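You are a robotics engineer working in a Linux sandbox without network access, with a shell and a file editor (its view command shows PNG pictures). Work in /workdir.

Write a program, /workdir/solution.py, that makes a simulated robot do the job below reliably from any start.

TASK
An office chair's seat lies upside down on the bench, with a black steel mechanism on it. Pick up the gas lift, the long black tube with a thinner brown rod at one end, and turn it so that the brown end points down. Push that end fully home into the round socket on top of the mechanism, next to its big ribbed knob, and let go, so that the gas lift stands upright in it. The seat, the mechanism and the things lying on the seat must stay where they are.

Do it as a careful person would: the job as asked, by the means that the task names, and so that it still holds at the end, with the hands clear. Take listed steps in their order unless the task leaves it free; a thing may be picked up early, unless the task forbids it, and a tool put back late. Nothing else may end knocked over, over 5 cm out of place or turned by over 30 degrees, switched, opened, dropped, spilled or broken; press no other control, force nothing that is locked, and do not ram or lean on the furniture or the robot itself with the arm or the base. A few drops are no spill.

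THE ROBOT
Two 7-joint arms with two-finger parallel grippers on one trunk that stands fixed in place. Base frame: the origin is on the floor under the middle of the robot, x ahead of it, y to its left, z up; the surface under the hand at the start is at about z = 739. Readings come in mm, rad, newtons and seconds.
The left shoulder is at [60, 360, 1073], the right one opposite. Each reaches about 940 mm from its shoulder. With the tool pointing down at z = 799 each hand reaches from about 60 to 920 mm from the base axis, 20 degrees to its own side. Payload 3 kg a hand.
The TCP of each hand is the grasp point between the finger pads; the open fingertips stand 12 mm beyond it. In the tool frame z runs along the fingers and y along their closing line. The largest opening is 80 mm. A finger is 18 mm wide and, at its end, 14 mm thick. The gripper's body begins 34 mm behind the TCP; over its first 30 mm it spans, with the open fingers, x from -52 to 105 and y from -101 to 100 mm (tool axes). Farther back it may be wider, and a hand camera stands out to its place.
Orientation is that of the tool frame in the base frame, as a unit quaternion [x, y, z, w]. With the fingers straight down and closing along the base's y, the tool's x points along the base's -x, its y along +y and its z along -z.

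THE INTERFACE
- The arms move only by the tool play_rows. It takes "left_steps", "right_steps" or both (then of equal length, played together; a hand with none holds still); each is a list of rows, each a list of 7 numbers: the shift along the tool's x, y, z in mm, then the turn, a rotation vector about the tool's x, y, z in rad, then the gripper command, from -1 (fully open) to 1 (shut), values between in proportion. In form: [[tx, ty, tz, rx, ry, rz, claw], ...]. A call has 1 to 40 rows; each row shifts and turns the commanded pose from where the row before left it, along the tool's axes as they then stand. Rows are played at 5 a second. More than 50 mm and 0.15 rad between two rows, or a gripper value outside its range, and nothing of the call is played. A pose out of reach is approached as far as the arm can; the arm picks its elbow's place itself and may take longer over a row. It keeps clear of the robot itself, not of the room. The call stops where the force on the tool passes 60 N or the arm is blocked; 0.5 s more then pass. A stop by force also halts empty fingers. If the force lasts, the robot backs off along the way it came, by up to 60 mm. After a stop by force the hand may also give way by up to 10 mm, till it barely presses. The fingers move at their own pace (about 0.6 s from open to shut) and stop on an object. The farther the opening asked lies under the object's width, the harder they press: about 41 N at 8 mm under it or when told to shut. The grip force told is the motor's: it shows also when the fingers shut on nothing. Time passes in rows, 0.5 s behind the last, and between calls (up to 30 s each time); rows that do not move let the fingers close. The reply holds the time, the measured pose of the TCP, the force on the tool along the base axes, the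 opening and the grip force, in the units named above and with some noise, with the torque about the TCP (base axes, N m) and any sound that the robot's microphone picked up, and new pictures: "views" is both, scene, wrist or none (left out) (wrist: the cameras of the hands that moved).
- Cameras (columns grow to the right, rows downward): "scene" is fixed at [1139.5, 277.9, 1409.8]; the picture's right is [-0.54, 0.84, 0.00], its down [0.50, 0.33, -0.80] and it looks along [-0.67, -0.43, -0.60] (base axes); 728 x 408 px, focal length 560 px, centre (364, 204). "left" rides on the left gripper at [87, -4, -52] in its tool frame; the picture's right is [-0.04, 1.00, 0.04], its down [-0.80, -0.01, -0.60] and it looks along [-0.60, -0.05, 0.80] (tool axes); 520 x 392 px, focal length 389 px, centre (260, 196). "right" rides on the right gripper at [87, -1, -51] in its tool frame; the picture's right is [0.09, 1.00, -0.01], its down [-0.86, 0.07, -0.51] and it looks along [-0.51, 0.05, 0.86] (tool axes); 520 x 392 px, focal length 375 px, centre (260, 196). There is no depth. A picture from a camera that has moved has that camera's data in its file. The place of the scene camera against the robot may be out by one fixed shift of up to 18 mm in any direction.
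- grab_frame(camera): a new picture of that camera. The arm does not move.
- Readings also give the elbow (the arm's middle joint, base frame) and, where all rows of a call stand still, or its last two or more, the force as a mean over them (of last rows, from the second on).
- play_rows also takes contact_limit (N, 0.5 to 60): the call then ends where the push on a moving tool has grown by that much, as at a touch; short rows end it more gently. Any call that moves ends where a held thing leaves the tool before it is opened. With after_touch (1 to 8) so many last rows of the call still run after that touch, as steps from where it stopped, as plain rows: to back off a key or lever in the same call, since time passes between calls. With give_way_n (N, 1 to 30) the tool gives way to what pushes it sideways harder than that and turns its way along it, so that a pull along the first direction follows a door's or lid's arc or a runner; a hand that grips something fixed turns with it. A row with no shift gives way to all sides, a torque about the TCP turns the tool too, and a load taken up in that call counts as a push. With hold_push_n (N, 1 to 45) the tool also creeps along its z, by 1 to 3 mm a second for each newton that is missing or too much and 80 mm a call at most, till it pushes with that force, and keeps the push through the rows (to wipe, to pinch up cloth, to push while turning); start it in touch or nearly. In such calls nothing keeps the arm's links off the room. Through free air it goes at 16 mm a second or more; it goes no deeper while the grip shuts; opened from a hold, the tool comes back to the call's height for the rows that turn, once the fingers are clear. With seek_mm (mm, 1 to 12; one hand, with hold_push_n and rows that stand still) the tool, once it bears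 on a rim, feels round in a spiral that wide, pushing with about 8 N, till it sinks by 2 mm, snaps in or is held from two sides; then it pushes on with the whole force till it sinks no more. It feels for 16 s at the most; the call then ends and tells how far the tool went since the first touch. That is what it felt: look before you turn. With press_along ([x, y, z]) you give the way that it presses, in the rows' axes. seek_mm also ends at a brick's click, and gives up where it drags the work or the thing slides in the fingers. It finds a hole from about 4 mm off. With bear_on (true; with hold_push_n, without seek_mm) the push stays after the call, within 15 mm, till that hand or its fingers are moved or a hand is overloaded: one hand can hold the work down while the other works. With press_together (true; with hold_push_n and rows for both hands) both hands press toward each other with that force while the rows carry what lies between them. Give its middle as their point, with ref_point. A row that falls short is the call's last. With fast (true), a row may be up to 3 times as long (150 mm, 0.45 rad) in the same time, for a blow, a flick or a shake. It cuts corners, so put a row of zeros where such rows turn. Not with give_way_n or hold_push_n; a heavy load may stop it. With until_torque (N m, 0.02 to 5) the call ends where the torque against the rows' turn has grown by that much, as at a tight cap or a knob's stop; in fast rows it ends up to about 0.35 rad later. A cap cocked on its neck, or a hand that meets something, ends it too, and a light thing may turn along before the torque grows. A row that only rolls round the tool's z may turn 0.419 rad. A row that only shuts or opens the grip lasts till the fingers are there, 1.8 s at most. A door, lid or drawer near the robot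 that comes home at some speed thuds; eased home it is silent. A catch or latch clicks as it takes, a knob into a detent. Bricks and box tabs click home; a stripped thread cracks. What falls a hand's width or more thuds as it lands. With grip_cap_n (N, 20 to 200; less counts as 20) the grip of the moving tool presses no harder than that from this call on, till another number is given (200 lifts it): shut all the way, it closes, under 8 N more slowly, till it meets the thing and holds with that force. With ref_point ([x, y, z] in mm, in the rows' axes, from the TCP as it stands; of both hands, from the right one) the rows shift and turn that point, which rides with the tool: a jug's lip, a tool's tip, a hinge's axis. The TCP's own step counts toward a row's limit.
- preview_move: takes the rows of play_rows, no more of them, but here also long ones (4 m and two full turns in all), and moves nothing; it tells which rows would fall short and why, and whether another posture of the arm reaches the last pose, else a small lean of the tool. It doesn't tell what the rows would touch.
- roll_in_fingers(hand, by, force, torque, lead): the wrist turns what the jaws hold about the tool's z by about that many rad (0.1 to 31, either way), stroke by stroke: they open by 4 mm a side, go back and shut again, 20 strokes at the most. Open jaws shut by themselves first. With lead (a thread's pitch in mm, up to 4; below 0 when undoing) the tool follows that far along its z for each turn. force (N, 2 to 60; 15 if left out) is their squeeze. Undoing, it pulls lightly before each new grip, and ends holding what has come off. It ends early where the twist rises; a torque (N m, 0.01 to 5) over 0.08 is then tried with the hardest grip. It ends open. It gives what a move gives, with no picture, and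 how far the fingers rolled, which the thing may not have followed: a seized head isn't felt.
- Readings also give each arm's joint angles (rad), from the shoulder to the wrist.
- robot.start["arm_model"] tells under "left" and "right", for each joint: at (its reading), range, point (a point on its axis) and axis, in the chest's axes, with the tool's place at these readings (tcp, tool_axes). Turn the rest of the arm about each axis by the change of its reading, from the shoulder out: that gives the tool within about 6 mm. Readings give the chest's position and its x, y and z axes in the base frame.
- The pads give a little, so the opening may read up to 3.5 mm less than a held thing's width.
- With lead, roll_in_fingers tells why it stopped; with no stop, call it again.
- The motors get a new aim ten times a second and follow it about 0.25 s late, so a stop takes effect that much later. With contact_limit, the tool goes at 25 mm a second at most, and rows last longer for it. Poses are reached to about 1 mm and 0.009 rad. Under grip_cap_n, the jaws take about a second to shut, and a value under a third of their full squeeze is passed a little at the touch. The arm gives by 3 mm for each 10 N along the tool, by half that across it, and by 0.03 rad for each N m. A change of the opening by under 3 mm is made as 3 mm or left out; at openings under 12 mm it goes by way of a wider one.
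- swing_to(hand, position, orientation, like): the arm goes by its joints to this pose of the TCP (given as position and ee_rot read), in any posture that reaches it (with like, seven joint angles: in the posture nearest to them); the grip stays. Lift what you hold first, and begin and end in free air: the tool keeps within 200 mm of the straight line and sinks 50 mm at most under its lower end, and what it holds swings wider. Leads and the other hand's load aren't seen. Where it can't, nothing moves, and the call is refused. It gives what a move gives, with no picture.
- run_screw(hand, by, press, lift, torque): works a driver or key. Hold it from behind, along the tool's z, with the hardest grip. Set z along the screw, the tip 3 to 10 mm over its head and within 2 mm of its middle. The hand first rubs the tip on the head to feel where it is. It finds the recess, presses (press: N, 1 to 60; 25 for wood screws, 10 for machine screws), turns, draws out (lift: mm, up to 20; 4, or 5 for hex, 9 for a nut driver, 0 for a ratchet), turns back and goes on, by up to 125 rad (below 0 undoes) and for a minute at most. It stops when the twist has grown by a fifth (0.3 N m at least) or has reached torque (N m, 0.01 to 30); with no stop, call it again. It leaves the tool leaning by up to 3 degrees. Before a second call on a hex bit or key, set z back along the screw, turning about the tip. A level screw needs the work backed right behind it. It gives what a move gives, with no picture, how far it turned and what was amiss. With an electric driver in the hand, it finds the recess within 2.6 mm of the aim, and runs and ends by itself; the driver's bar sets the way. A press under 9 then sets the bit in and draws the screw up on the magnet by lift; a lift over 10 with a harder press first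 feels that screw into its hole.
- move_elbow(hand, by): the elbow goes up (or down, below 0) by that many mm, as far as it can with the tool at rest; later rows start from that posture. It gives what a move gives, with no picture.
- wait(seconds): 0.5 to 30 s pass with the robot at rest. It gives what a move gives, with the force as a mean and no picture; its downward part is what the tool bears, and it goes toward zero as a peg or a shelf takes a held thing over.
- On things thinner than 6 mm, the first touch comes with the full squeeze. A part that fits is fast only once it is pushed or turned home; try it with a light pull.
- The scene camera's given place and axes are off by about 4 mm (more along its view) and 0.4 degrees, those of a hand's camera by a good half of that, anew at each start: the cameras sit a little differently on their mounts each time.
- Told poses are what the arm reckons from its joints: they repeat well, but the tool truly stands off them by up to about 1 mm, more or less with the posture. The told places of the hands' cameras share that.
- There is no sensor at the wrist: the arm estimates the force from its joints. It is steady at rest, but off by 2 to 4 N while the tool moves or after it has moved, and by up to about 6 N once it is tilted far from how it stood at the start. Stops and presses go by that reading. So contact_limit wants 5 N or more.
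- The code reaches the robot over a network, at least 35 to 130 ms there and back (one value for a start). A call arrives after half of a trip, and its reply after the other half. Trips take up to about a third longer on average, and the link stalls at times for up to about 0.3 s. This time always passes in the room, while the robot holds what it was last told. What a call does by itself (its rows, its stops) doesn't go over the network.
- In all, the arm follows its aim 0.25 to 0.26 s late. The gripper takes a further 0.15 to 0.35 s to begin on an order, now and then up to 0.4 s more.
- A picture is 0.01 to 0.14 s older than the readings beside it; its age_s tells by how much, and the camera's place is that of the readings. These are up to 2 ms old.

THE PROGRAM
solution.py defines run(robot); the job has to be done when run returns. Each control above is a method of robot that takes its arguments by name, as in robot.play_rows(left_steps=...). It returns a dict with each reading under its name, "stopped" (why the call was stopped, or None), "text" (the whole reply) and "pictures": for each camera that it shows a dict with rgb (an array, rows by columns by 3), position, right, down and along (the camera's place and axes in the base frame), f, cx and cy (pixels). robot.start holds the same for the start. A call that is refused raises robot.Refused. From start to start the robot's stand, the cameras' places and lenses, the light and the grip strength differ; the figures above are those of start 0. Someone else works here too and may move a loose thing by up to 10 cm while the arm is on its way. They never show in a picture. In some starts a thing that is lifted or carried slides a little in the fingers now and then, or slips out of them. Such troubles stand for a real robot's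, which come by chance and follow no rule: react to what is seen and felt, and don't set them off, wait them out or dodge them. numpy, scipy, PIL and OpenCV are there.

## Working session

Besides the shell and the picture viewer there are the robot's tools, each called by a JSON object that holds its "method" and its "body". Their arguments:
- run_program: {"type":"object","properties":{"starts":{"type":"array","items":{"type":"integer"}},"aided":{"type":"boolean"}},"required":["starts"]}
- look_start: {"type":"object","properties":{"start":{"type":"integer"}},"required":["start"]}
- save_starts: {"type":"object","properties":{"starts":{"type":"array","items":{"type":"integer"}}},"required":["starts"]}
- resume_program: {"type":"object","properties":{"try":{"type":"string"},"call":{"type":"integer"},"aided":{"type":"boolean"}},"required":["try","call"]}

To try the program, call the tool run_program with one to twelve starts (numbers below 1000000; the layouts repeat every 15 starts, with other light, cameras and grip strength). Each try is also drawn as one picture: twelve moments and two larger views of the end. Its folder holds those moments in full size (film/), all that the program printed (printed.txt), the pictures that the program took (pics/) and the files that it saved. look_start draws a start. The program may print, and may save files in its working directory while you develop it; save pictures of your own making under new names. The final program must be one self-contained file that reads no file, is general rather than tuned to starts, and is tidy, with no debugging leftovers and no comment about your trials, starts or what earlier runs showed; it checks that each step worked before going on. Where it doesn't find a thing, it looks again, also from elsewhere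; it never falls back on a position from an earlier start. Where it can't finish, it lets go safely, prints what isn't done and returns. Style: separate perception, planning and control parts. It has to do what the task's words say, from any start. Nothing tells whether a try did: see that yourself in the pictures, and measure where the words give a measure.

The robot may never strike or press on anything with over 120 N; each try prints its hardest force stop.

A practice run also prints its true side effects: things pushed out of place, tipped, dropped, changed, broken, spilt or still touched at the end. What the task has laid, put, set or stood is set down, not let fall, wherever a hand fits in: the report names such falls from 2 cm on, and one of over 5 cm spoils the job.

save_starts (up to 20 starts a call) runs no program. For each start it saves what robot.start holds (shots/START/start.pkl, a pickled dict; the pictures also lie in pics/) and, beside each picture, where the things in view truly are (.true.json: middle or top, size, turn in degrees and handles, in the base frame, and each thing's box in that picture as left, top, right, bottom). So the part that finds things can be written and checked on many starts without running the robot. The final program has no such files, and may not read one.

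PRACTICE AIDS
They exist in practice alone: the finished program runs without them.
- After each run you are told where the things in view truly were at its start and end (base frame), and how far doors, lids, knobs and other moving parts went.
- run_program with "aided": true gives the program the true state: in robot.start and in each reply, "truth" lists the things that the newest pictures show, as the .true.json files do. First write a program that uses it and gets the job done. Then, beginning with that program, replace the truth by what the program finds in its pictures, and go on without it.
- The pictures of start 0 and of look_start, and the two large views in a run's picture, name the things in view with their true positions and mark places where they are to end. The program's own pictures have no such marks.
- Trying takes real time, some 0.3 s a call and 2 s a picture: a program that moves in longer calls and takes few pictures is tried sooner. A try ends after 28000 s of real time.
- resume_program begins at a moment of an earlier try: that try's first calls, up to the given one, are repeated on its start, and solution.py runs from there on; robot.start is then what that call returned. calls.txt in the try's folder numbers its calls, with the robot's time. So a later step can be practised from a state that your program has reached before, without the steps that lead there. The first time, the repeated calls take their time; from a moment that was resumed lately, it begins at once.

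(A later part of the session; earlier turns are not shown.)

{"method": "run_program", "body": {"starts": [325,326,327,328,329,330,331,332,333,334,335,336]}}

```text
start 325: the program ran to its end; ended at 364 s after 269 calls; force stops 0; side effects: none; picture: runs/069_start325/film.png
truly, at the start (base frame, mm): tilt housing middle [835.0, 120.0, 733.0], turned to -0.0 degrees (shut 0.0, open 10.0); tilt tension knob middle [795.0, 124.0, 782.0], turned to 0.0 degrees (shut 0.0, open 720.0); machine screw middle [744.0, 82.0, 714.0], turned -96.0 degrees; gas lift outer tube middle [628.0, -151.0, 658.0], slid to -0.0 (shut 0.0, open 92.0); machine screw middle [838.0, 197.0, 709.0], turned 74.0 degrees; long cross-head screwdriver middle [730.0, 30.0, 716.0], turned -20.0 degrees; seat height lever middle [853.0, -75.0, 746.0], turned to -0.0 degrees (shut 0.0, open 9.0); chair tilt mechanism middle [853.0, 118.0, 723.0], turned -96.0 degrees; gas lift middle [794.0, -171.0, 658.0], turned -97.0 degrees; chair seat middle [848.0, 118.0, 675.0], turned -96.0 degrees
truly, at the end (base frame, mm): tilt housing middle [837.0, 120.0, 733.0], turned to -0.0 degrees (shut 0.0, open 10.0); gas lift outer tube middle [877.0, 116.0, 996.0], slid to -0.0 (shut 0.0, open 92.0); gas lift middle [877.0, 116.0, 828.0], turned 113.0 degrees; tilt tension knob middle [796.0, 124.0, 782.0], turned to 0.0 degrees (shut 0.0, open 720.0); seat height lever middle [854.0, -75.0, 746.0], turned to -0.0 degrees (shut 0.0, open 9.0); machine screw middle [838.0, 198.0, 709.0], turned 74.0 degrees; long cross-head screwdriver middle [729.0, 30.0, 716.0], turned -21.0 degrees; chair tilt mechanism middle [855.0, 118.0, 723.0], turned -96.0 degrees; machine screw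 middle [745.0, 82.0, 714.0], turned -96.0 degrees; chair seat middle [849.0, 118.0, 675.0], turned -96.0 degrees
truly, parts that move: tilt housing turns from 0 (shut) to 10 (open) degrees: -0 at the start, -0 to -0 on the way, -0 at the end; tilt tension knob turns from 0 (shut) to 720 (open) degrees: 0 at the start, 0 to 0 on the way, 0 at the end; gas lift outer tube slides from 0 (shut) to 92 (open) mm: -0 at the start, -0 to -0 on the way, -0 at the end; seat height lever turns from 0 (shut) to 9 (open) degrees: -0 at the start, -0 to -0 on the way, -0 at the end; castor wheel turns from 0 (shut) to 360 (open) degrees: 0 at the start, 0 to 0 on the way, 0 at the end; castor wheel turns from 0 (shut) to 360 (open) degrees: 0 at the start, 0 to 0 on the way, 0 at the end; castor wheel turns from 0 (shut) to 360 (open) degrees: 0 at the start, 0 to 0 on the way, 0 at the end
Setback: the gas lift slipped out of the fingers.
Setback: the fingers met something on their way round the tube.
Setback: the gas lift did not come up with the fingers.
Done: the gas lift stands in the socket, pushed home.

start 326: the simulator could not run this start; take another

start 327: the program ran to its end; ended at 125 s after 88 calls; force stops 0; side effects: none; picture: runs/069_start327/film.png
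truly, at the start (base frame, mm): tilt housing middle [697.0, 194.0, 836.0], turned to -0.0 degrees (shut 0.0, open 10.0); tilt tension knob middle [650.0, 191.0, 892.0], turned to 0.0 degrees (shut 0.0, open 720.0); machine screw middle [602.0, 135.0, 815.0], turned -86.0 degrees; gas lift outer tube middle [508.0, -169.0, 751.0], slid to -0.0 (shut 0.0, open 105.0); machine screw middle [685.0, 282.0, 809.0], turned 83.0 degrees; gas lift middle [698.0, -157.0, 751.0], turned -86.0 degrees; seat height lever middle [752.0, -21.0, 851.0], turned to -0.0 degrees (shut 0.0, open 9.0); chair tilt mechanism middle [717.0, 196.0, 825.0], turned -86.0 degrees; long cross-head screwdriver middle [595.0, 74.0, 817.0], turned -10.0 degrees; chair seat middle [712.0, 195.0, 771.0], turned -86.0 degrees
truly, at the end (base frame, mm): tilt housing middle [697.0, 195.0, 836.0], turned to -0.0 degrees (shut 0.0, open 10.0); gas lift outer tube middle [743.0, 198.0, 1135.0], slid to -0.0 (shut 0.0, open 105.0); gas lift middle [743.0, 198.0, 945.0], turned -171.0 degrees; seat height lever middle [753.0, -20.0, 851.0], turned to -0.0 degrees (shut 0.0, open 9.0); tilt tension knob middle [651.0, 192.0, 892.0], turned to 0.0 degrees (shut 0.0, open 720.0); long cross-head screwdriver middle [595.0, 74.0, 817.0], turned -10.0 degrees; machine screw middle [685.0, 282.0, 809.0], turned 83.0 degrees; machine screw middle [602.0, 135.0, 815.0], turned -86.0 degrees; chair tilt mechanism middle [718.0, 196.0, 825.0], turned -86.0 degrees; chair seat middle [712.0, 195.0, 771.0], turned -86.0 degrees
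truly, parts that move: tilt housing turns from 0 (shut) to 10 (open) degrees: -0 at the start, -0 to -0 on the way, -0 at the end; tilt tension knob turns from 0 (shut) to 720 (open) degrees: 0 at the start, 0 to 0 on the way, 0 at the end; gas lift outer tube slides from 0 (shut) to 105 (open) mm: -0 at the start, -0 to -0 on the way, -0 at the end; seat height lever turns from 0 (shut) to 9 (open) degrees: -0 at the start, -0 to -0 on the way, -0 at the end; castor wheel turns from 0 (shut) to 360 (open) degrees: 0 at the start, 0 to 0 on the way, 0 at the end
Done: the gas lift stands in the socket, pushed home.

start 328: the program ran to its end; ended at 149 s after 106 calls; force stops 0; side effects: none; picture: runs/069_start328/film.png
truly, at the start (base frame, mm): tilt housing middle [733.0, 73.0, 836.0], turned to -0.0 degrees (shut 0.0, open 10.0); tilt tension knob middle [687.0, 76.0, 891.0], turned to 0.0 degrees (shut 0.0, open 720.0); machine screw middle [631.0, 26.0, 814.0], turned -94.0 degrees; machine screw middle [732.0, 161.0, 809.0], turned 76.0 degrees; gas lift outer tube middle [502.0, -261.0, 752.0], slid to -0.0 (shut 0.0, open 104.0); long cross-head screwdriver middle [617.0, -33.0, 816.0], turned -18.0 degrees; seat height lever middle [761.0, -146.0, 851.0], turned to -0.0 degrees (shut 0.0, open 9.0); chair tilt mechanism middle [753.0, 72.0, 824.0], turned -94.0 degrees; gas lift middle [690.0, -273.0, 752.0], turned -94.0 degrees; chair seat middle [747.0, 71.0, 771.0], turned -94.0 degrees
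truly, at the end (base frame, mm): tilt housing middle [733.0, 73.0, 836.0], turned to -0.0 degrees (shut 0.0, open 10.0); gas lift outer tube middle [778.0, 70.0, 1133.0], slid to -0.0 (shut 0.0, open 104.0); gas lift middle [778.0, 70.0, 944.0], turned -173.0 degrees; seat height lever middle [761.0, -146.0, 851.0], turned to -0.0 degrees (shut 0.0, open 9.0); tilt tension knob middle [687.0, 76.0, 891.0], turned to 0.0 degrees (shut 0.0, open 720.0); long cross-head screwdriver middle [617.0, -33.0, 816.0], turned -18.0 degrees; machine screw middle [732.0, 161.0, 809.0], turned 76.0 degrees; machine screw middle [632.0, 26.0, 814.0], turned -94.0 degrees; chair tilt mechanism middle [753.0, 72.0, 824.0], turned -93.0 degrees; chair seat middle [747.0, 71.0, 771.0], turned -94.0 degrees
truly, parts that move: tilt housing turns from 0 (shut) to 10 (open) degrees: -0 at the start, -0 to -0 on the way, -0 at the end; tilt tension knob turns from 0 (shut) to 720 (open) degrees: 0 at the start, 0 to 0 on the way, 0 at the end; gas lift outer tube slides from 0 (shut) to 104 (open) mm: -0 at the start, -0 to -0 on the way, -0 at the end; seat height lever turns from 0 (shut) to 9 (open) degrees: -0 at the start, -0 to -0 on the way, -0 at the end; castor wheel turns from 0 (shut) to 360 (open) degrees: 0 at the start, 0 to 0 on the way, 0 at the end; castor wheel turns from 0 (shut) to 360 (open) degrees: 0 at the start, 0 to 0 on the way, 0 at the end; castor wheel turns from 0 (shut) to 360 (open) degrees: 0 at the start, 0 to 0 on the way, 0 at the end
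Done: the gas lift stands in the socket, pushed home.

start 329: the program ran to its end; ended at 173 s after 121 calls; force stops 0; side effects: none; picture: runs/069_start329/film.png
truly, at the start (base frame, mm): tilt housing middle [712.0, 88.0, 857.0], turned to -0.0 degrees (shut 0.0, open 10.0); gas lift outer tube middle [760.0, -277.0, 1034.0], slid to -0.0 (shut 0.0, open 107.0); tilt tension knob middle [665.0, 90.0, 914.0], turned to 0.0 degrees (shut 0.0, open 720.0); machine screw middle [609.0, 39.0, 835.0], turned -93.0 degrees; machine screw middle [711.0, 178.0, 829.0], turned 76.0 degrees; seat height lever middle [742.0, -136.0, 872.0], turned to -0.0 degrees (shut 0.0, open 9.0); chair tilt mechanism middle [733.0, 87.0, 845.0], turned -93.0 degrees; gas lift middle [760.0, -277.0, 840.0], turned -88.0 degrees; long cross-head screwdriver middle [595.0, -21.0, 837.0], turned -18.0 degrees; chair seat middle [728.0, 86.0, 790.0], turned -93.0 degrees
truly, at the end (base frame, mm): tilt housing middle [712.0, 88.0, 857.0], turned to -0.0 degrees (shut 0.0, open 10.0); gas lift outer tube middle [759.0, 85.0, 1161.0], slid to -0.0 (shut 0.0, open 107.0); gas lift middle [759.0, 85.0, 967.0], turned -27.0 degrees; tilt tension knob middle [665.0, 90.0, 914.0], turned to 0.0 degrees (shut 0.0, open 720.0); machine screw middle [609.0, 39.0, 835.0], turned -93.0 degrees; long cross-head screwdriver middle [595.0, -21.0, 837.0], turned -18.0 degrees; machine screw middle [711.0, 178.0, 829.0], turned 76.0 degrees; chair tilt mechanism middle [733.0, 87.0, 845.0], turned -93.0 degrees; seat height lever middle [742.0, -136.0, 872.0], turned to -0.0 degrees (shut 0.0, open 9.0); chair seat middle [728.0, 86.0, 790.0], turned -93.0 degrees
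truly, parts that move: tilt housing turns from 0 (shut) to 10 (open) degrees: -0 at the start, -0 to -0 on the way, -0 at the end; gas lift outer tube slides from 0 (shut) to 107 (open) mm: -0 at the start, -0 to -0 on the way, -0 at the end; tilt tension knob turns from 0 (shut) to 720 (open) degrees: 0 at the start, 0 to 0 on the way, 0 at the end; seat height lever turns from 0 (shut) to 9 (open) degrees: -0 at the start, -0 to -0 on the way, -0 at the end; castor wheel turns from 0 (shut) to 360 (open) degrees: 0 at the start, 0 to 0 on the way, 0 at the end
Done: the gas lift stands in the socket, pushed home.

start 330: the program ran to its end; ended at 119 s after 83 calls; force stops 0; side effects: none; picture: runs/069_start330/film.png
truly, at the start (base frame, mm): tilt housing middle [739.0, 71.0, 852.0], turned to -0.0 degrees (shut 0.0, open 10.0); tilt tension knob middle [693.0, 76.0, 908.0], turned to 0.0 degrees (shut 0.0, open 720.0); gas lift outer tube middle [777.0, -290.0, 1028.0], slid to -0.0 (shut 0.0, open 106.0); machine screw middle [634.0, 29.0, 830.0], turned -97.0 degrees; machine screw middle [744.0, 160.0, 824.0], turned 73.0 degrees; chair tilt mechanism middle [760.0, 68.0, 840.0], turned -97.0 degrees; seat height lever middle [755.0, -154.0, 867.0], turned to -0.0 degrees (shut 0.0, open 9.0); gas lift middle [777.0, -290.0, 835.0], turned -98.0 degrees; long cross-head screwdriver middle [616.0, -30.0, 832.0], turned -21.0 degrees; chair seat middle [754.0, 68.0, 785.0], turned -97.0 degrees; oil can middle [544.0, -600.0, 838.0], turned 106.0 degrees
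truly, at the end (base frame, mm): tilt housing middle [739.0, 71.0, 852.0], turned to -0.0 degrees (shut 0.0, open 10.0); gas lift outer tube middle [785.0, 65.0, 1154.0], slid to -0.0 (shut 0.0, open 106.0); gas lift middle [785.0, 65.0, 962.0], turned -39.0 degrees; tilt tension knob middle [693.0, 76.0, 908.0], turned to 0.0 degrees (shut 0.0, open 720.0); machine screw middle [634.0, 29.0, 830.0], turned -97.0 degrees; long cross-head screwdriver middle [616.0, -30.0, 832.0], turned -21.0 degrees; machine screw middle [744.0, 160.0, 824.0], turned 73.0 degrees; chair tilt mechanism middle [760.0, 68.0, 840.0], turned -97.0 degrees; seat height lever middle [755.0, -153.0, 867.0], turned to -0.0 degrees (shut 0.0, open 9.0); chair seat middle [754.0, 68.0, 785.0], turned -97.0 degrees
truly, parts that move: tilt housing turns from 0 (shut) to 10 (open) degrees: -0 at the start, -0 to -0 on the way, -0 at the end; tilt tension knob turns from 0 (shut) to 720 (open) degrees: 0 at the start, 0 to 0 on the way, 0 at the end; gas lift outer tube slides from 0 (shut) to 106 (open) mm: -0 at the start, -0 to -0 on the way, -0 at the end; seat height lever turns from 0 (shut) to 9 (open) degrees: -0 at the start, -0 to -0 on the way, -0 at the end; castor wheel turns from 0 (shut) to 360 (open) degrees: 0 at the start, 0 to 0 on the way, 0 at the end; castor wheel turns from 0 (shut) to 360 (open) degrees: 0 at the start, 0 to 0 on the way, 0 at the end; castor wheel turns from 0 (shut) to 360 (open) degrees: 0 at the start, 0 to 0 on the way, 0 at the end
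Done: the gas lift stands in the socket, pushed home.

start 331: the program ran to its end; ended at 268 s after 213 calls; force stops 0; side effects: none; picture: runs/069_start331/film.png
truly, at the start (base frame, mm): tilt housing middle [742.0, 202.0, 778.0], turned to -0.0 degrees (shut 0.0, open 10.0); tilt tension knob middle [700.0, 202.0, 830.0], turned to 0.0 degrees (shut 0.0, open 720.0); machine screw middle [652.0, 152.0, 759.0], turned -90.0 degrees; machine screw middle [736.0, 283.0, 753.0], turned 80.0 degrees; long cross-head screwdriver middle [642.0, 97.0, 761.0], turned -14.0 degrees; chair tilt mechanism middle [761.0, 202.0, 768.0], turned -90.0 degrees; chair seat middle [756.0, 202.0, 718.0], turned -90.0 degrees; seat height lever middle [782.0, 1.0, 793.0], turned to -0.0 degrees (shut 0.0, open 9.0); gas lift outer tube middle [553.0, -125.0, 700.0], slid to -0.0 (shut 0.0, open 97.0); gas lift middle [727.0, -108.0, 700.0], turned -84.0 degrees
truly, at the end (base frame, mm): tilt housing middle [742.0, 202.0, 778.0], turned to -0.0 degrees (shut 0.0, open 10.0); gas lift outer tube middle [785.0, 202.0, 1054.0], slid to -0.0 (shut 0.0, open 97.0); gas lift middle [785.0, 202.0, 879.0], turned 104.0 degrees; tilt tension knob middle [700.0, 202.0, 830.0], turned to 0.0 degrees (shut 0.0, open 720.0); seat height lever middle [782.0, 1.0, 793.0], turned to -0.0 degrees (shut 0.0, open 9.0); long cross-head screwdriver middle [642.0, 97.0, 761.0], turned -14.0 degrees; machine screw middle [652.0, 152.0, 759.0], turned -90.0 degrees; chair tilt mechanism middle [762.0, 202.0, 768.0], turned -90.0 degrees; machine screw middle [736.0, 283.0, 753.0], turned 80.0 degrees; chair seat middle [756.0, 202.0, 718.0], turned -90.0 degrees
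truly, parts that move: tilt housing turns from 0 (shut) to 10 (open) degrees: -0 at the start, -0 to -0 on the way, -0 at the end; tilt tension knob turns from 0 (shut) to 720 (open) degrees: 0 at the start, 0 to 0 on the way, 0 at the end; seat height lever turns from 0 (shut) to 9 (open) degrees: -0 at the start, -0 to -0 on the way, -0 at the end; gas lift outer tube slides from 0 (shut) to 97 (open) mm: -0 at the start, -0 to -0 on the way, -0 at the end; castor wheel turns from 0 (shut) to 360 (open) degrees: 0 at the start, 0 to 0 on the way, 0 at the end; castor wheel turns from 0 (shut) to 360 (open) degrees: 0 at the start, 0 to 0 on the way, 0 at the end; castor wheel turns from 0 (shut) to 360 (open) degrees: 0 at the start, 0 to 0 on the way, 0 at the end
Setback: the gas lift slipped out of the fingers.
Setback: the fingers met something on their way round the tube.
Done: the gas lift stands in the socket, pushed home.

start 332: the program ran to its end; ended at 130 s after 91 calls; force stops 0; side effects: none; picture: runs/069_start332/film.png
truly, at the start (base frame, mm): tilt housing middle [757.0, 146.0, 758.0], turned to -0.0 degrees (shut 0.0, open 10.0); tilt tension knob middle [716.0, 147.0, 808.0], turned to 0.0 degrees (shut 0.0, open 720.0); machine screw middle [669.0, 100.0, 739.0], turned -91.0 degrees; machine screw middle [753.0, 225.0, 734.0], turned 79.0 degrees; chair tilt mechanism middle [776.0, 146.0, 748.0], turned -91.0 degrees; seat height lever middle [791.0, -49.0, 772.0], turned to -0.0 degrees (shut 0.0, open 9.0); gas lift outer tube middle [566.0, -151.0, 683.0], slid to -0.0 (shut 0.0, open 93.0); long cross-head screwdriver middle [658.0, 46.0, 741.0], turned -15.0 degrees; gas lift middle [735.0, -163.0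, 683.0], turned -94.0 degrees; chair seat middle [771.0, 145.0, 700.0], turned -91.0 degrees
truly, at the end (base frame, mm): tilt housing middle [757.0, 146.0, 758.0], turned to -0.0 degrees (shut 0.0, open 10.0); gas lift outer tube middle [798.0, 145.0, 1025.0], slid to -0.0 (shut 0.0, open 93.0); gas lift middle [798.0, 145.0, 855.0], turned 174.0 degrees; seat height lever middle [791.0, -49.0, 772.0], turned to -0.0 degrees (shut 0.0, open 9.0); tilt tension knob middle [716.0, 147.0, 808.0], turned to 0.0 degrees (shut 0.0, open 720.0); long cross-head screwdriver middle [658.0, 46.0, 741.0], turned -15.0 degrees; machine screw middle [669.0, 100.0, 739.0], turned -91.0 degrees; chair tilt mechanism middle [776.0, 146.0, 748.0], turned -91.0 degrees; machine screw middle [753.0, 225.0, 734.0], turned 79.0 degrees; chair seat middle [771.0, 145.0, 700.0], turned -91.0 degrees; left-hand loop armrest middle [864.0, 606.0, 713.0], turned 111.0 degrees
truly, parts that move: tilt housing turns from 0 (shut) to 10 (open) degrees: -0 at the start, -0 to -0 on the way, -0 at the end; tilt tension knob turns from 0 (shut) to 720 (open) degrees: 0 at the start, 0 to 0 on the way, 0 at the end; seat height lever turns from 0 (shut) to 9 (open) degrees: -0 at the start, -0 to -0 on the way, -0 at the end; gas lift outer tube slides from 0 (shut) to 93 (open) mm: -0 at the start, -0 to -0 on the way, -0 at the end; castor wheel turns from 0 (shut) to 360 (open) degrees: -0 at the start, -0 to -0 on the way, -0 at the end; castor wheel turns from 0 (shut) to 360 (open) degrees: -0 at the start, -0 to -0 on the way, -0 at the end
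Done: the gas lift stands in the socket, pushed home.

start 333: the program ran to its end; ended at 128 s after 82 calls; force stops 0; side effects: none; picture: runs/069_start333/film.png
truly, at the start (base frame, mm): tilt housing middle [730.0, 103.0, 867.0], turned to -0.0 degrees (shut 0.0, open 10.0); gas lift outer tube middle [759.0, -257.0, 1045.0], slid to -0.0 (shut 0.0, open 107.0); tilt tension knob middle [683.0, 108.0, 924.0], turned to 0.0 degrees (shut 0.0, open 720.0); machine screw middle [624.0, 59.0, 845.0], turned -96.0 degrees; gas lift middle [759.0, -257.0, 850.0], turned -95.0 degrees; seat height lever middle [751.0, -123.0, 883.0], turned to -0.0 degrees (shut 0.0, open 9.0); oil can middle [539.0, -405.0, 853.0], turned 104.0 degrees; machine screw middle [733.0, 194.0, 839.0], turned 74.0 degrees; long cross-head screwdriver middle [607.0, -1.0, 847.0], turned -20.0 degrees; chair tilt mechanism middle [751.0, 101.0, 855.0], turned -96.0 degrees; lid middle [946.0, -358.0, 979.0], turned 3.0 degrees; chair seat middle [745.0, 101.0, 800.0], turned -96.0 degrees
truly, at the end (base frame, mm): tilt housing middle [728.0, 103.0, 867.0], turned to -0.0 degrees (shut 0.0, open 10.0); gas lift outer tube middle [775.0, 99.0, 1173.0], slid to -0.0 (shut 0.0, open 107.0); gas lift middle [775.0, 99.0, 978.0], turned -39.0 degrees; tilt tension knob middle [681.0, 108.0, 924.0], turned to 0.0 degrees (shut 0.0, open 720.0); long cross-head screwdriver middle [607.0, -1.0, 847.0], turned -20.0 degrees; chair tilt mechanism middle [749.0, 101.0, 855.0], turned -96.0 degrees; machine screw middle [733.0, 194.0, 839.0], turned 74.0 degrees; seat height lever middle [749.0, -124.0, 883.0], turned to -0.0 degrees (shut 0.0, open 9.0); chair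 seat middle [745.0, 101.0, 800.0], turned -96.0 degrees
truly, parts that move: tilt housing turns from 0 (shut) to 10 (open) degrees: -0 at the start, -0 to -0 on the way, -0 at the end; gas lift outer tube slides from 0 (shut) to 107 (open) mm: -0 at the start, -0 to -0 on the way, -0 at the end; tilt tension knob turns from 0 (shut) to 720 (open) degrees: 0 at the start, 0 to 0 on the way, 0 at the end; seat height lever turns from 0 (shut) to 9 (open) degrees: -0 at the start, -0 to -0 on the way, -0 at the end; castor wheel turns from 0 (shut) to 360 (open) degrees: 0 at the start, 0 to 0 on the way, 0 at the end
Done: the gas lift stands in the socket, pushed home.

start 334: the program ran to its end; ended at 224 s after 163 calls; force stops 0; side effects: none; picture: runs/069_start334/film.png
truly, at the start (base frame, mm): tilt housing middle [752.0, 185.0, 854.0], turned to -0.0 degrees (shut 0.0, open 10.0); kitchen roll middle [702.0, -341.0, 864.0], turned 166.0 degrees; tilt tension knob middle [705.0, 181.0, 911.0], turned to 0.0 degrees (shut 0.0, open 720.0); machine screw middle [656.0, 122.0, 832.0], turned -85.0 degrees; gas lift outer tube middle [861.0, -168.0, 1031.0], slid to -0.0 (shut 0.0, open 107.0); machine screw middle [738.0, 274.0, 826.0], turned 84.0 degrees; seat height lever middle [812.0, -34.0, 869.0], turned to -0.0 degrees (shut 0.0, open 9.0); long cross-head screwdriver middle [650.0, 60.0, 834.0], turned -10.0 degrees; chair tilt mechanism middle [773.0, 187.0, 842.0], turned -85.0 degrees; gas lift middle [861.0, -168.0, 837.0], turned -89.0 degrees; chair seat middle [767.0, 185.0, 787.0], turned -85.0 degrees
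truly, at the end (base frame, mm): tilt housing middle [752.0, 185.0, 854.0], turned to -0.0 degrees (shut 0.0, open 10.0); gas lift outer tube middle [799.0, 189.0, 1159.0], slid to -0.0 (shut 0.0, open 107.0); gas lift middle [799.0, 189.0, 965.0], turned 40.0 degrees; tilt tension knob middle [705.0, 181.0, 911.0], turned to 0.0 degrees (shut 0.0, open 720.0); machine screw middle [656.0, 122.0, 832.0], turned -85.0 degrees; long cross-head screwdriver middle [650.0, 60.0, 834.0], turned -10.0 degrees; machine screw middle [738.0, 274.0, 826.0], turned 84.0 degrees; chair tilt mechanism middle [773.0, 187.0, 842.0], turned -85.0 degrees; seat height lever middle [812.0, -34.0, 869.0], turned to -0.0 degrees (shut 0.0, open 9.0); chair seat middle [767.0, 185.0, 787.0], turned -85.0 degrees
truly, parts that move: tilt housing turns from 0 (shut) to 10 (open) degrees: -0 at the start, -0 to -0 on the way, -0 at the end; tilt tension knob turns from 0 (shut) to 720 (open) degrees: 0 at the start, 0 to 0 on the way, 0 at the end; gas lift outer tube slides from 0 (shut) to 107 (open) mm: -0 at the start, -0 to -0 on the way, -0 at the end; seat height lever turns from 0 (shut) to 9 (open) degrees: -0 at the start, -0 to -0 on the way, -0 at the end; castor wheel turns from 0 (shut) to 360 (open) degrees: 0 at the start, 0 to 0 on the way, 0 at the end; castor wheel turns from 0 (shut) to 360 (open) degrees: 0 at the start, 0 to 0 on the way, 0 at the end; castor wheel turns from 0 (shut) to 360 (open) degrees: 0 at the start, 0 to 0 on the way, 0 at the end
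Done: the gas lift stands in the socket, pushed home.

start 335: the program ran to its end; ended at 118 s after 80 calls; force stops 0; side effects: none; picture: runs/069_start335/film.png
truly, at the start (base frame, mm): tilt housing middle [692.0, 95.0, 868.0], turned to -0.0 degrees (shut 0.0, open 10.0); gas lift outer tube middle [731.0, -269.0, 1045.0], slid to -0.0 (shut 0.0, open 107.0); tilt tension knob middle [645.0, 101.0, 925.0], turned to 0.0 degrees (shut 0.0, open 720.0); kitchen roll middle [557.0, -346.0, 878.0], turned -10.0 degrees; seat height lever middle [708.0, -131.0, 884.0], turned to -0.0 degrees (shut 0.0, open 9.0); long cross-head screwdriver middle [568.0, -6.0, 849.0], turned -21.0 degrees; gas lift middle [731.0, -269.0, 851.0], turned -92.0 degrees; machine screw middle [697.0, 185.0, 840.0], turned 73.0 degrees; machine screw middle [586.0, 53.0, 846.0], turned -97.0 degrees; chair tilt mechanism middle [713.0, 93.0, 856.0], turned -97.0 degrees; chair seat middle [707.0, 93.0, 801.0], turned -97.0 degrees
truly, at the end (base frame, mm): tilt housing middle [692.0, 95.0, 868.0], turned to -0.0 degrees (shut 0.0, open 10.0); gas lift outer tube middle [739.0, 90.0, 1172.0], slid to -0.0 (shut 0.0, open 107.0); gas lift middle [739.0, 90.0, 979.0], turned -32.0 degrees; tilt tension knob middle [645.0, 101.0, 925.0], turned to 0.0 degrees (shut 0.0, open 720.0); machine screw middle [586.0, 53.0, 846.0], turned -97.0 degrees; long cross-head screwdriver middle [568.0, -6.0, 849.0], turned -21.0 degrees; machine screw middle [697.0, 185.0, 840.0], turned 73.0 degrees; chair tilt mechanism middle [713.0, 93.0, 856.0], turned -97.0 degrees; seat height lever middle [708.0, -131.0, 884.0], turned to -0.0 degrees (shut 0.0, open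 9.0); chair seat middle [707.0, 93.0, 801.0], turned -97.0 degrees
truly, parts that move: tilt housing turns from 0 (shut) to 10 (open) degrees: -0 at the start, -0 to -0 on the way, -0 at the end; gas lift outer tube slides from 0 (shut) to 107 (open) mm: -0 at the start, -0 to -0 on the way, -0 at the end; tilt tension knob turns from 0 (shut) to 720 (open) degrees: 0 at the start, 0 to 0 on the way, 0 at the end; seat height lever turns from 0 (shut) to 9 (open) degrees: -0 at the start, -0 to -0 on the way, -0 at the end; castor wheel turns from 0 (shut) to 360 (open) degrees: 0 at the start, 0 to 0 on the way, 0 at the end
Done: the gas lift stands in the socket, pushed home.

start 336: the program ran to its end; ended at 215 s after 160 calls; force stops 0; side effects: none; picture: runs/069_start336/film.png
truly, at the start (base frame, mm): tilt housing middle [740.0, 119.0, 751.0], turned to -0.0 degrees (shut 0.0, open 10.0); tilt tension knob middle [699.0, 122.0, 801.0], turned to 0.0 degrees (shut 0.0, open 720.0); machine screw middle [739.0, 198.0, 727.0], turned 77.0 degrees; machine screw middle [650.0, 76.0, 732.0], turned -93.0 degrees; chair tilt mechanism middle [759.0, 118.0, 741.0], turned -93.0 degrees; long cross-head screwdriver middle [637.0, 23.0, 735.0], turned -17.0 degrees; chair seat middle [753.0, 118.0, 693.0], turned -93.0 degrees; gas lift outer tube middle [538.0, -181.0, 676.0], slid to -0.0 (shut 0.0, open 94.0); seat height lever middle [767.0, -77.0, 765.0], turned to -0.0 degrees (shut 0.0, open 9.0); gas lift middle [708.0, -194.0, 676.0], turned -94.0 degrees; sponge middle [753.0, -375.0, 668.0]
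truly, at the end (base frame, mm): tilt housing middle [741.0, 119.0, 751.0], turned to -0.0 degrees (shut 0.0, open 10.0); gas lift outer tube middle [782.0, 117.0, 1019.0], slid to -0.0 (shut 0.0, open 94.0); tilt tension knob middle [700.0, 121.0, 801.0], turned to 0.0 degrees (shut 0.0, open 720.0); gas lift middle [782.0, 117.0, 848.0], turned -144.0 degrees; machine screw middle [650.0, 76.0, 732.0], turned -93.0 degrees; long cross-head screwdriver middle [637.0, 23.0, 735.0], turned -17.0 degrees; chair tilt mechanism middle [759.0, 118.0, 741.0], turned -93.0 degrees; machine screw middle [739.0, 198.0, 727.0], turned 77.0 degrees; seat height lever middle [768.0, -77.0, 765.0], turned to -0.0 degrees (shut 0.0, open 9.0); chair seat middle [753.0, 118.0, 693.0], turned -93.0 degrees
truly, parts that move: tilt housing turns from 0 (shut) to 10 (open) degrees: -0 at the start, -0 to -0 on the way, -0 at the end; tilt tension knob turns from 0 (shut) to 720 (open) degrees: 0 at the start, 0 to 0 on the way, 0 at the end; gas lift outer tube slides from 0 (shut) to 94 (open) mm: -0 at the start, -0 to -0 on the way, -0 at the end; seat height lever turns from 0 (shut) to 9 (open) degrees: -0 at the start, -0 to -0 on the way, -0 at the end; castor wheel turns from 0 (shut) to 360 (open) degrees: 0 at the start, 0 to 0 on the way, 0 at the end; castor wheel turns from 0 (shut) to 360 (open) degrees: 0 at the start, 0 to 0 on the way, 0 at the end; castor wheel turns from 0 (shut) to 360 (open) degrees: 0 at the start, 0 to 0 on the way, 0 at the end; castor wheel turns from 0 (shut) to 360 (open) degrees: 0 at the start, 0 to 0 on the way, 0 at the end
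Setback: the gas lift did not come up with the fingers.
Done: the gas lift stands in the socket, pushed home.
```

View /workdir/runs/069_start325/film.png

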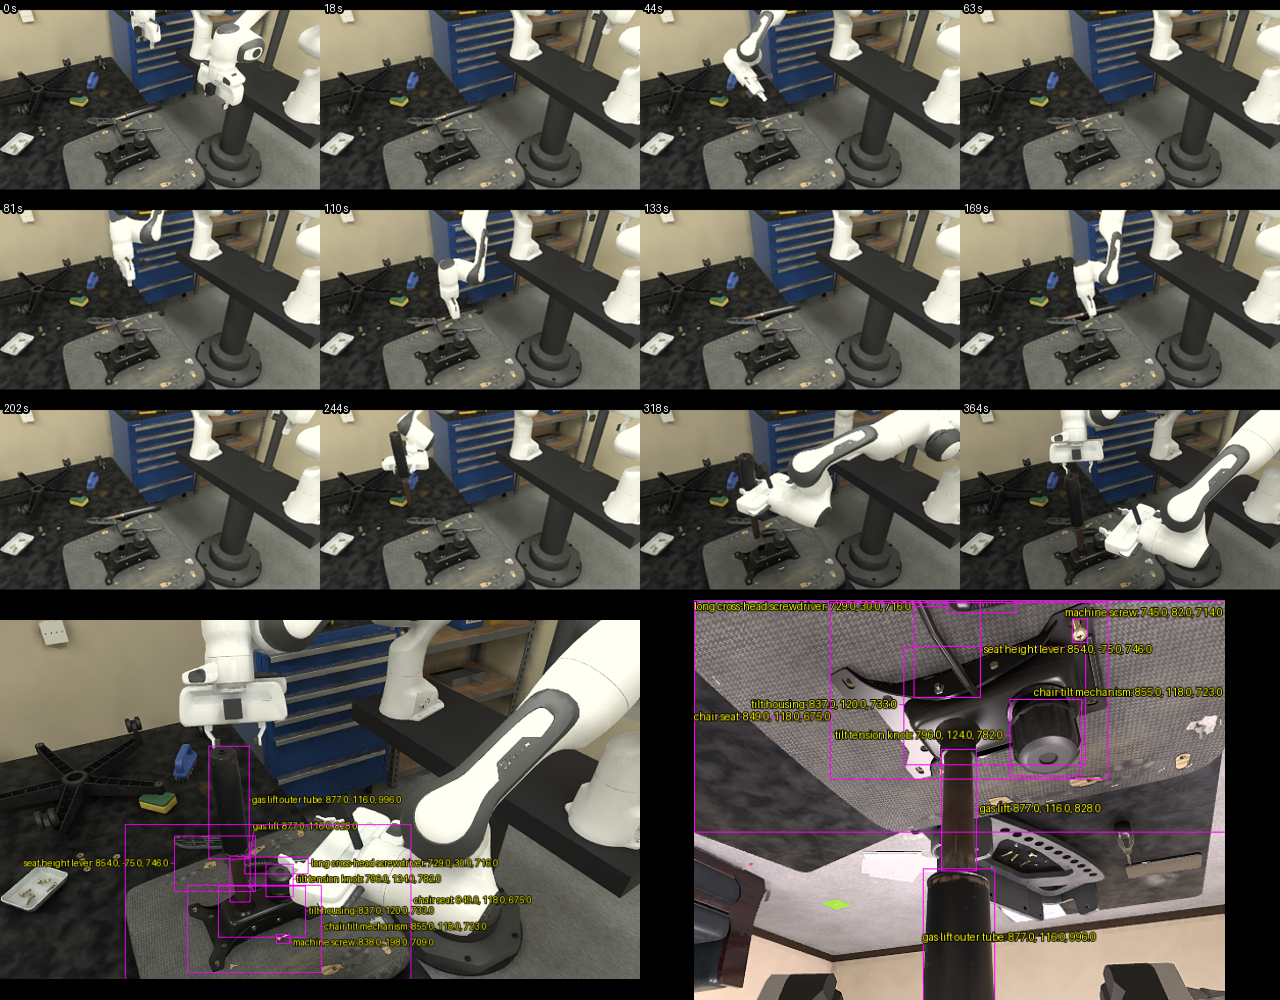

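```bash
cd /workdir && cmp solution.py runs/069_start325/solution.py && echo identical; grep -n -i "truth\|pickle\|open(\|debug\|trial\b" solution.py; grep -n "print(" solution.py
```

```text
identical
307:        """For each trial width and sideways shift of a piece: how well it has two flanks, and a brown middle.
1457:            print("Done: the gas lift stands in the socket, pushed home.")
1460:            print(f"Setback: {trouble}.")
1467:        print(f"The gas lift could not be put back: {trouble}.")
1468:    print("Not done: the gas lift is not home in the socket.")
```

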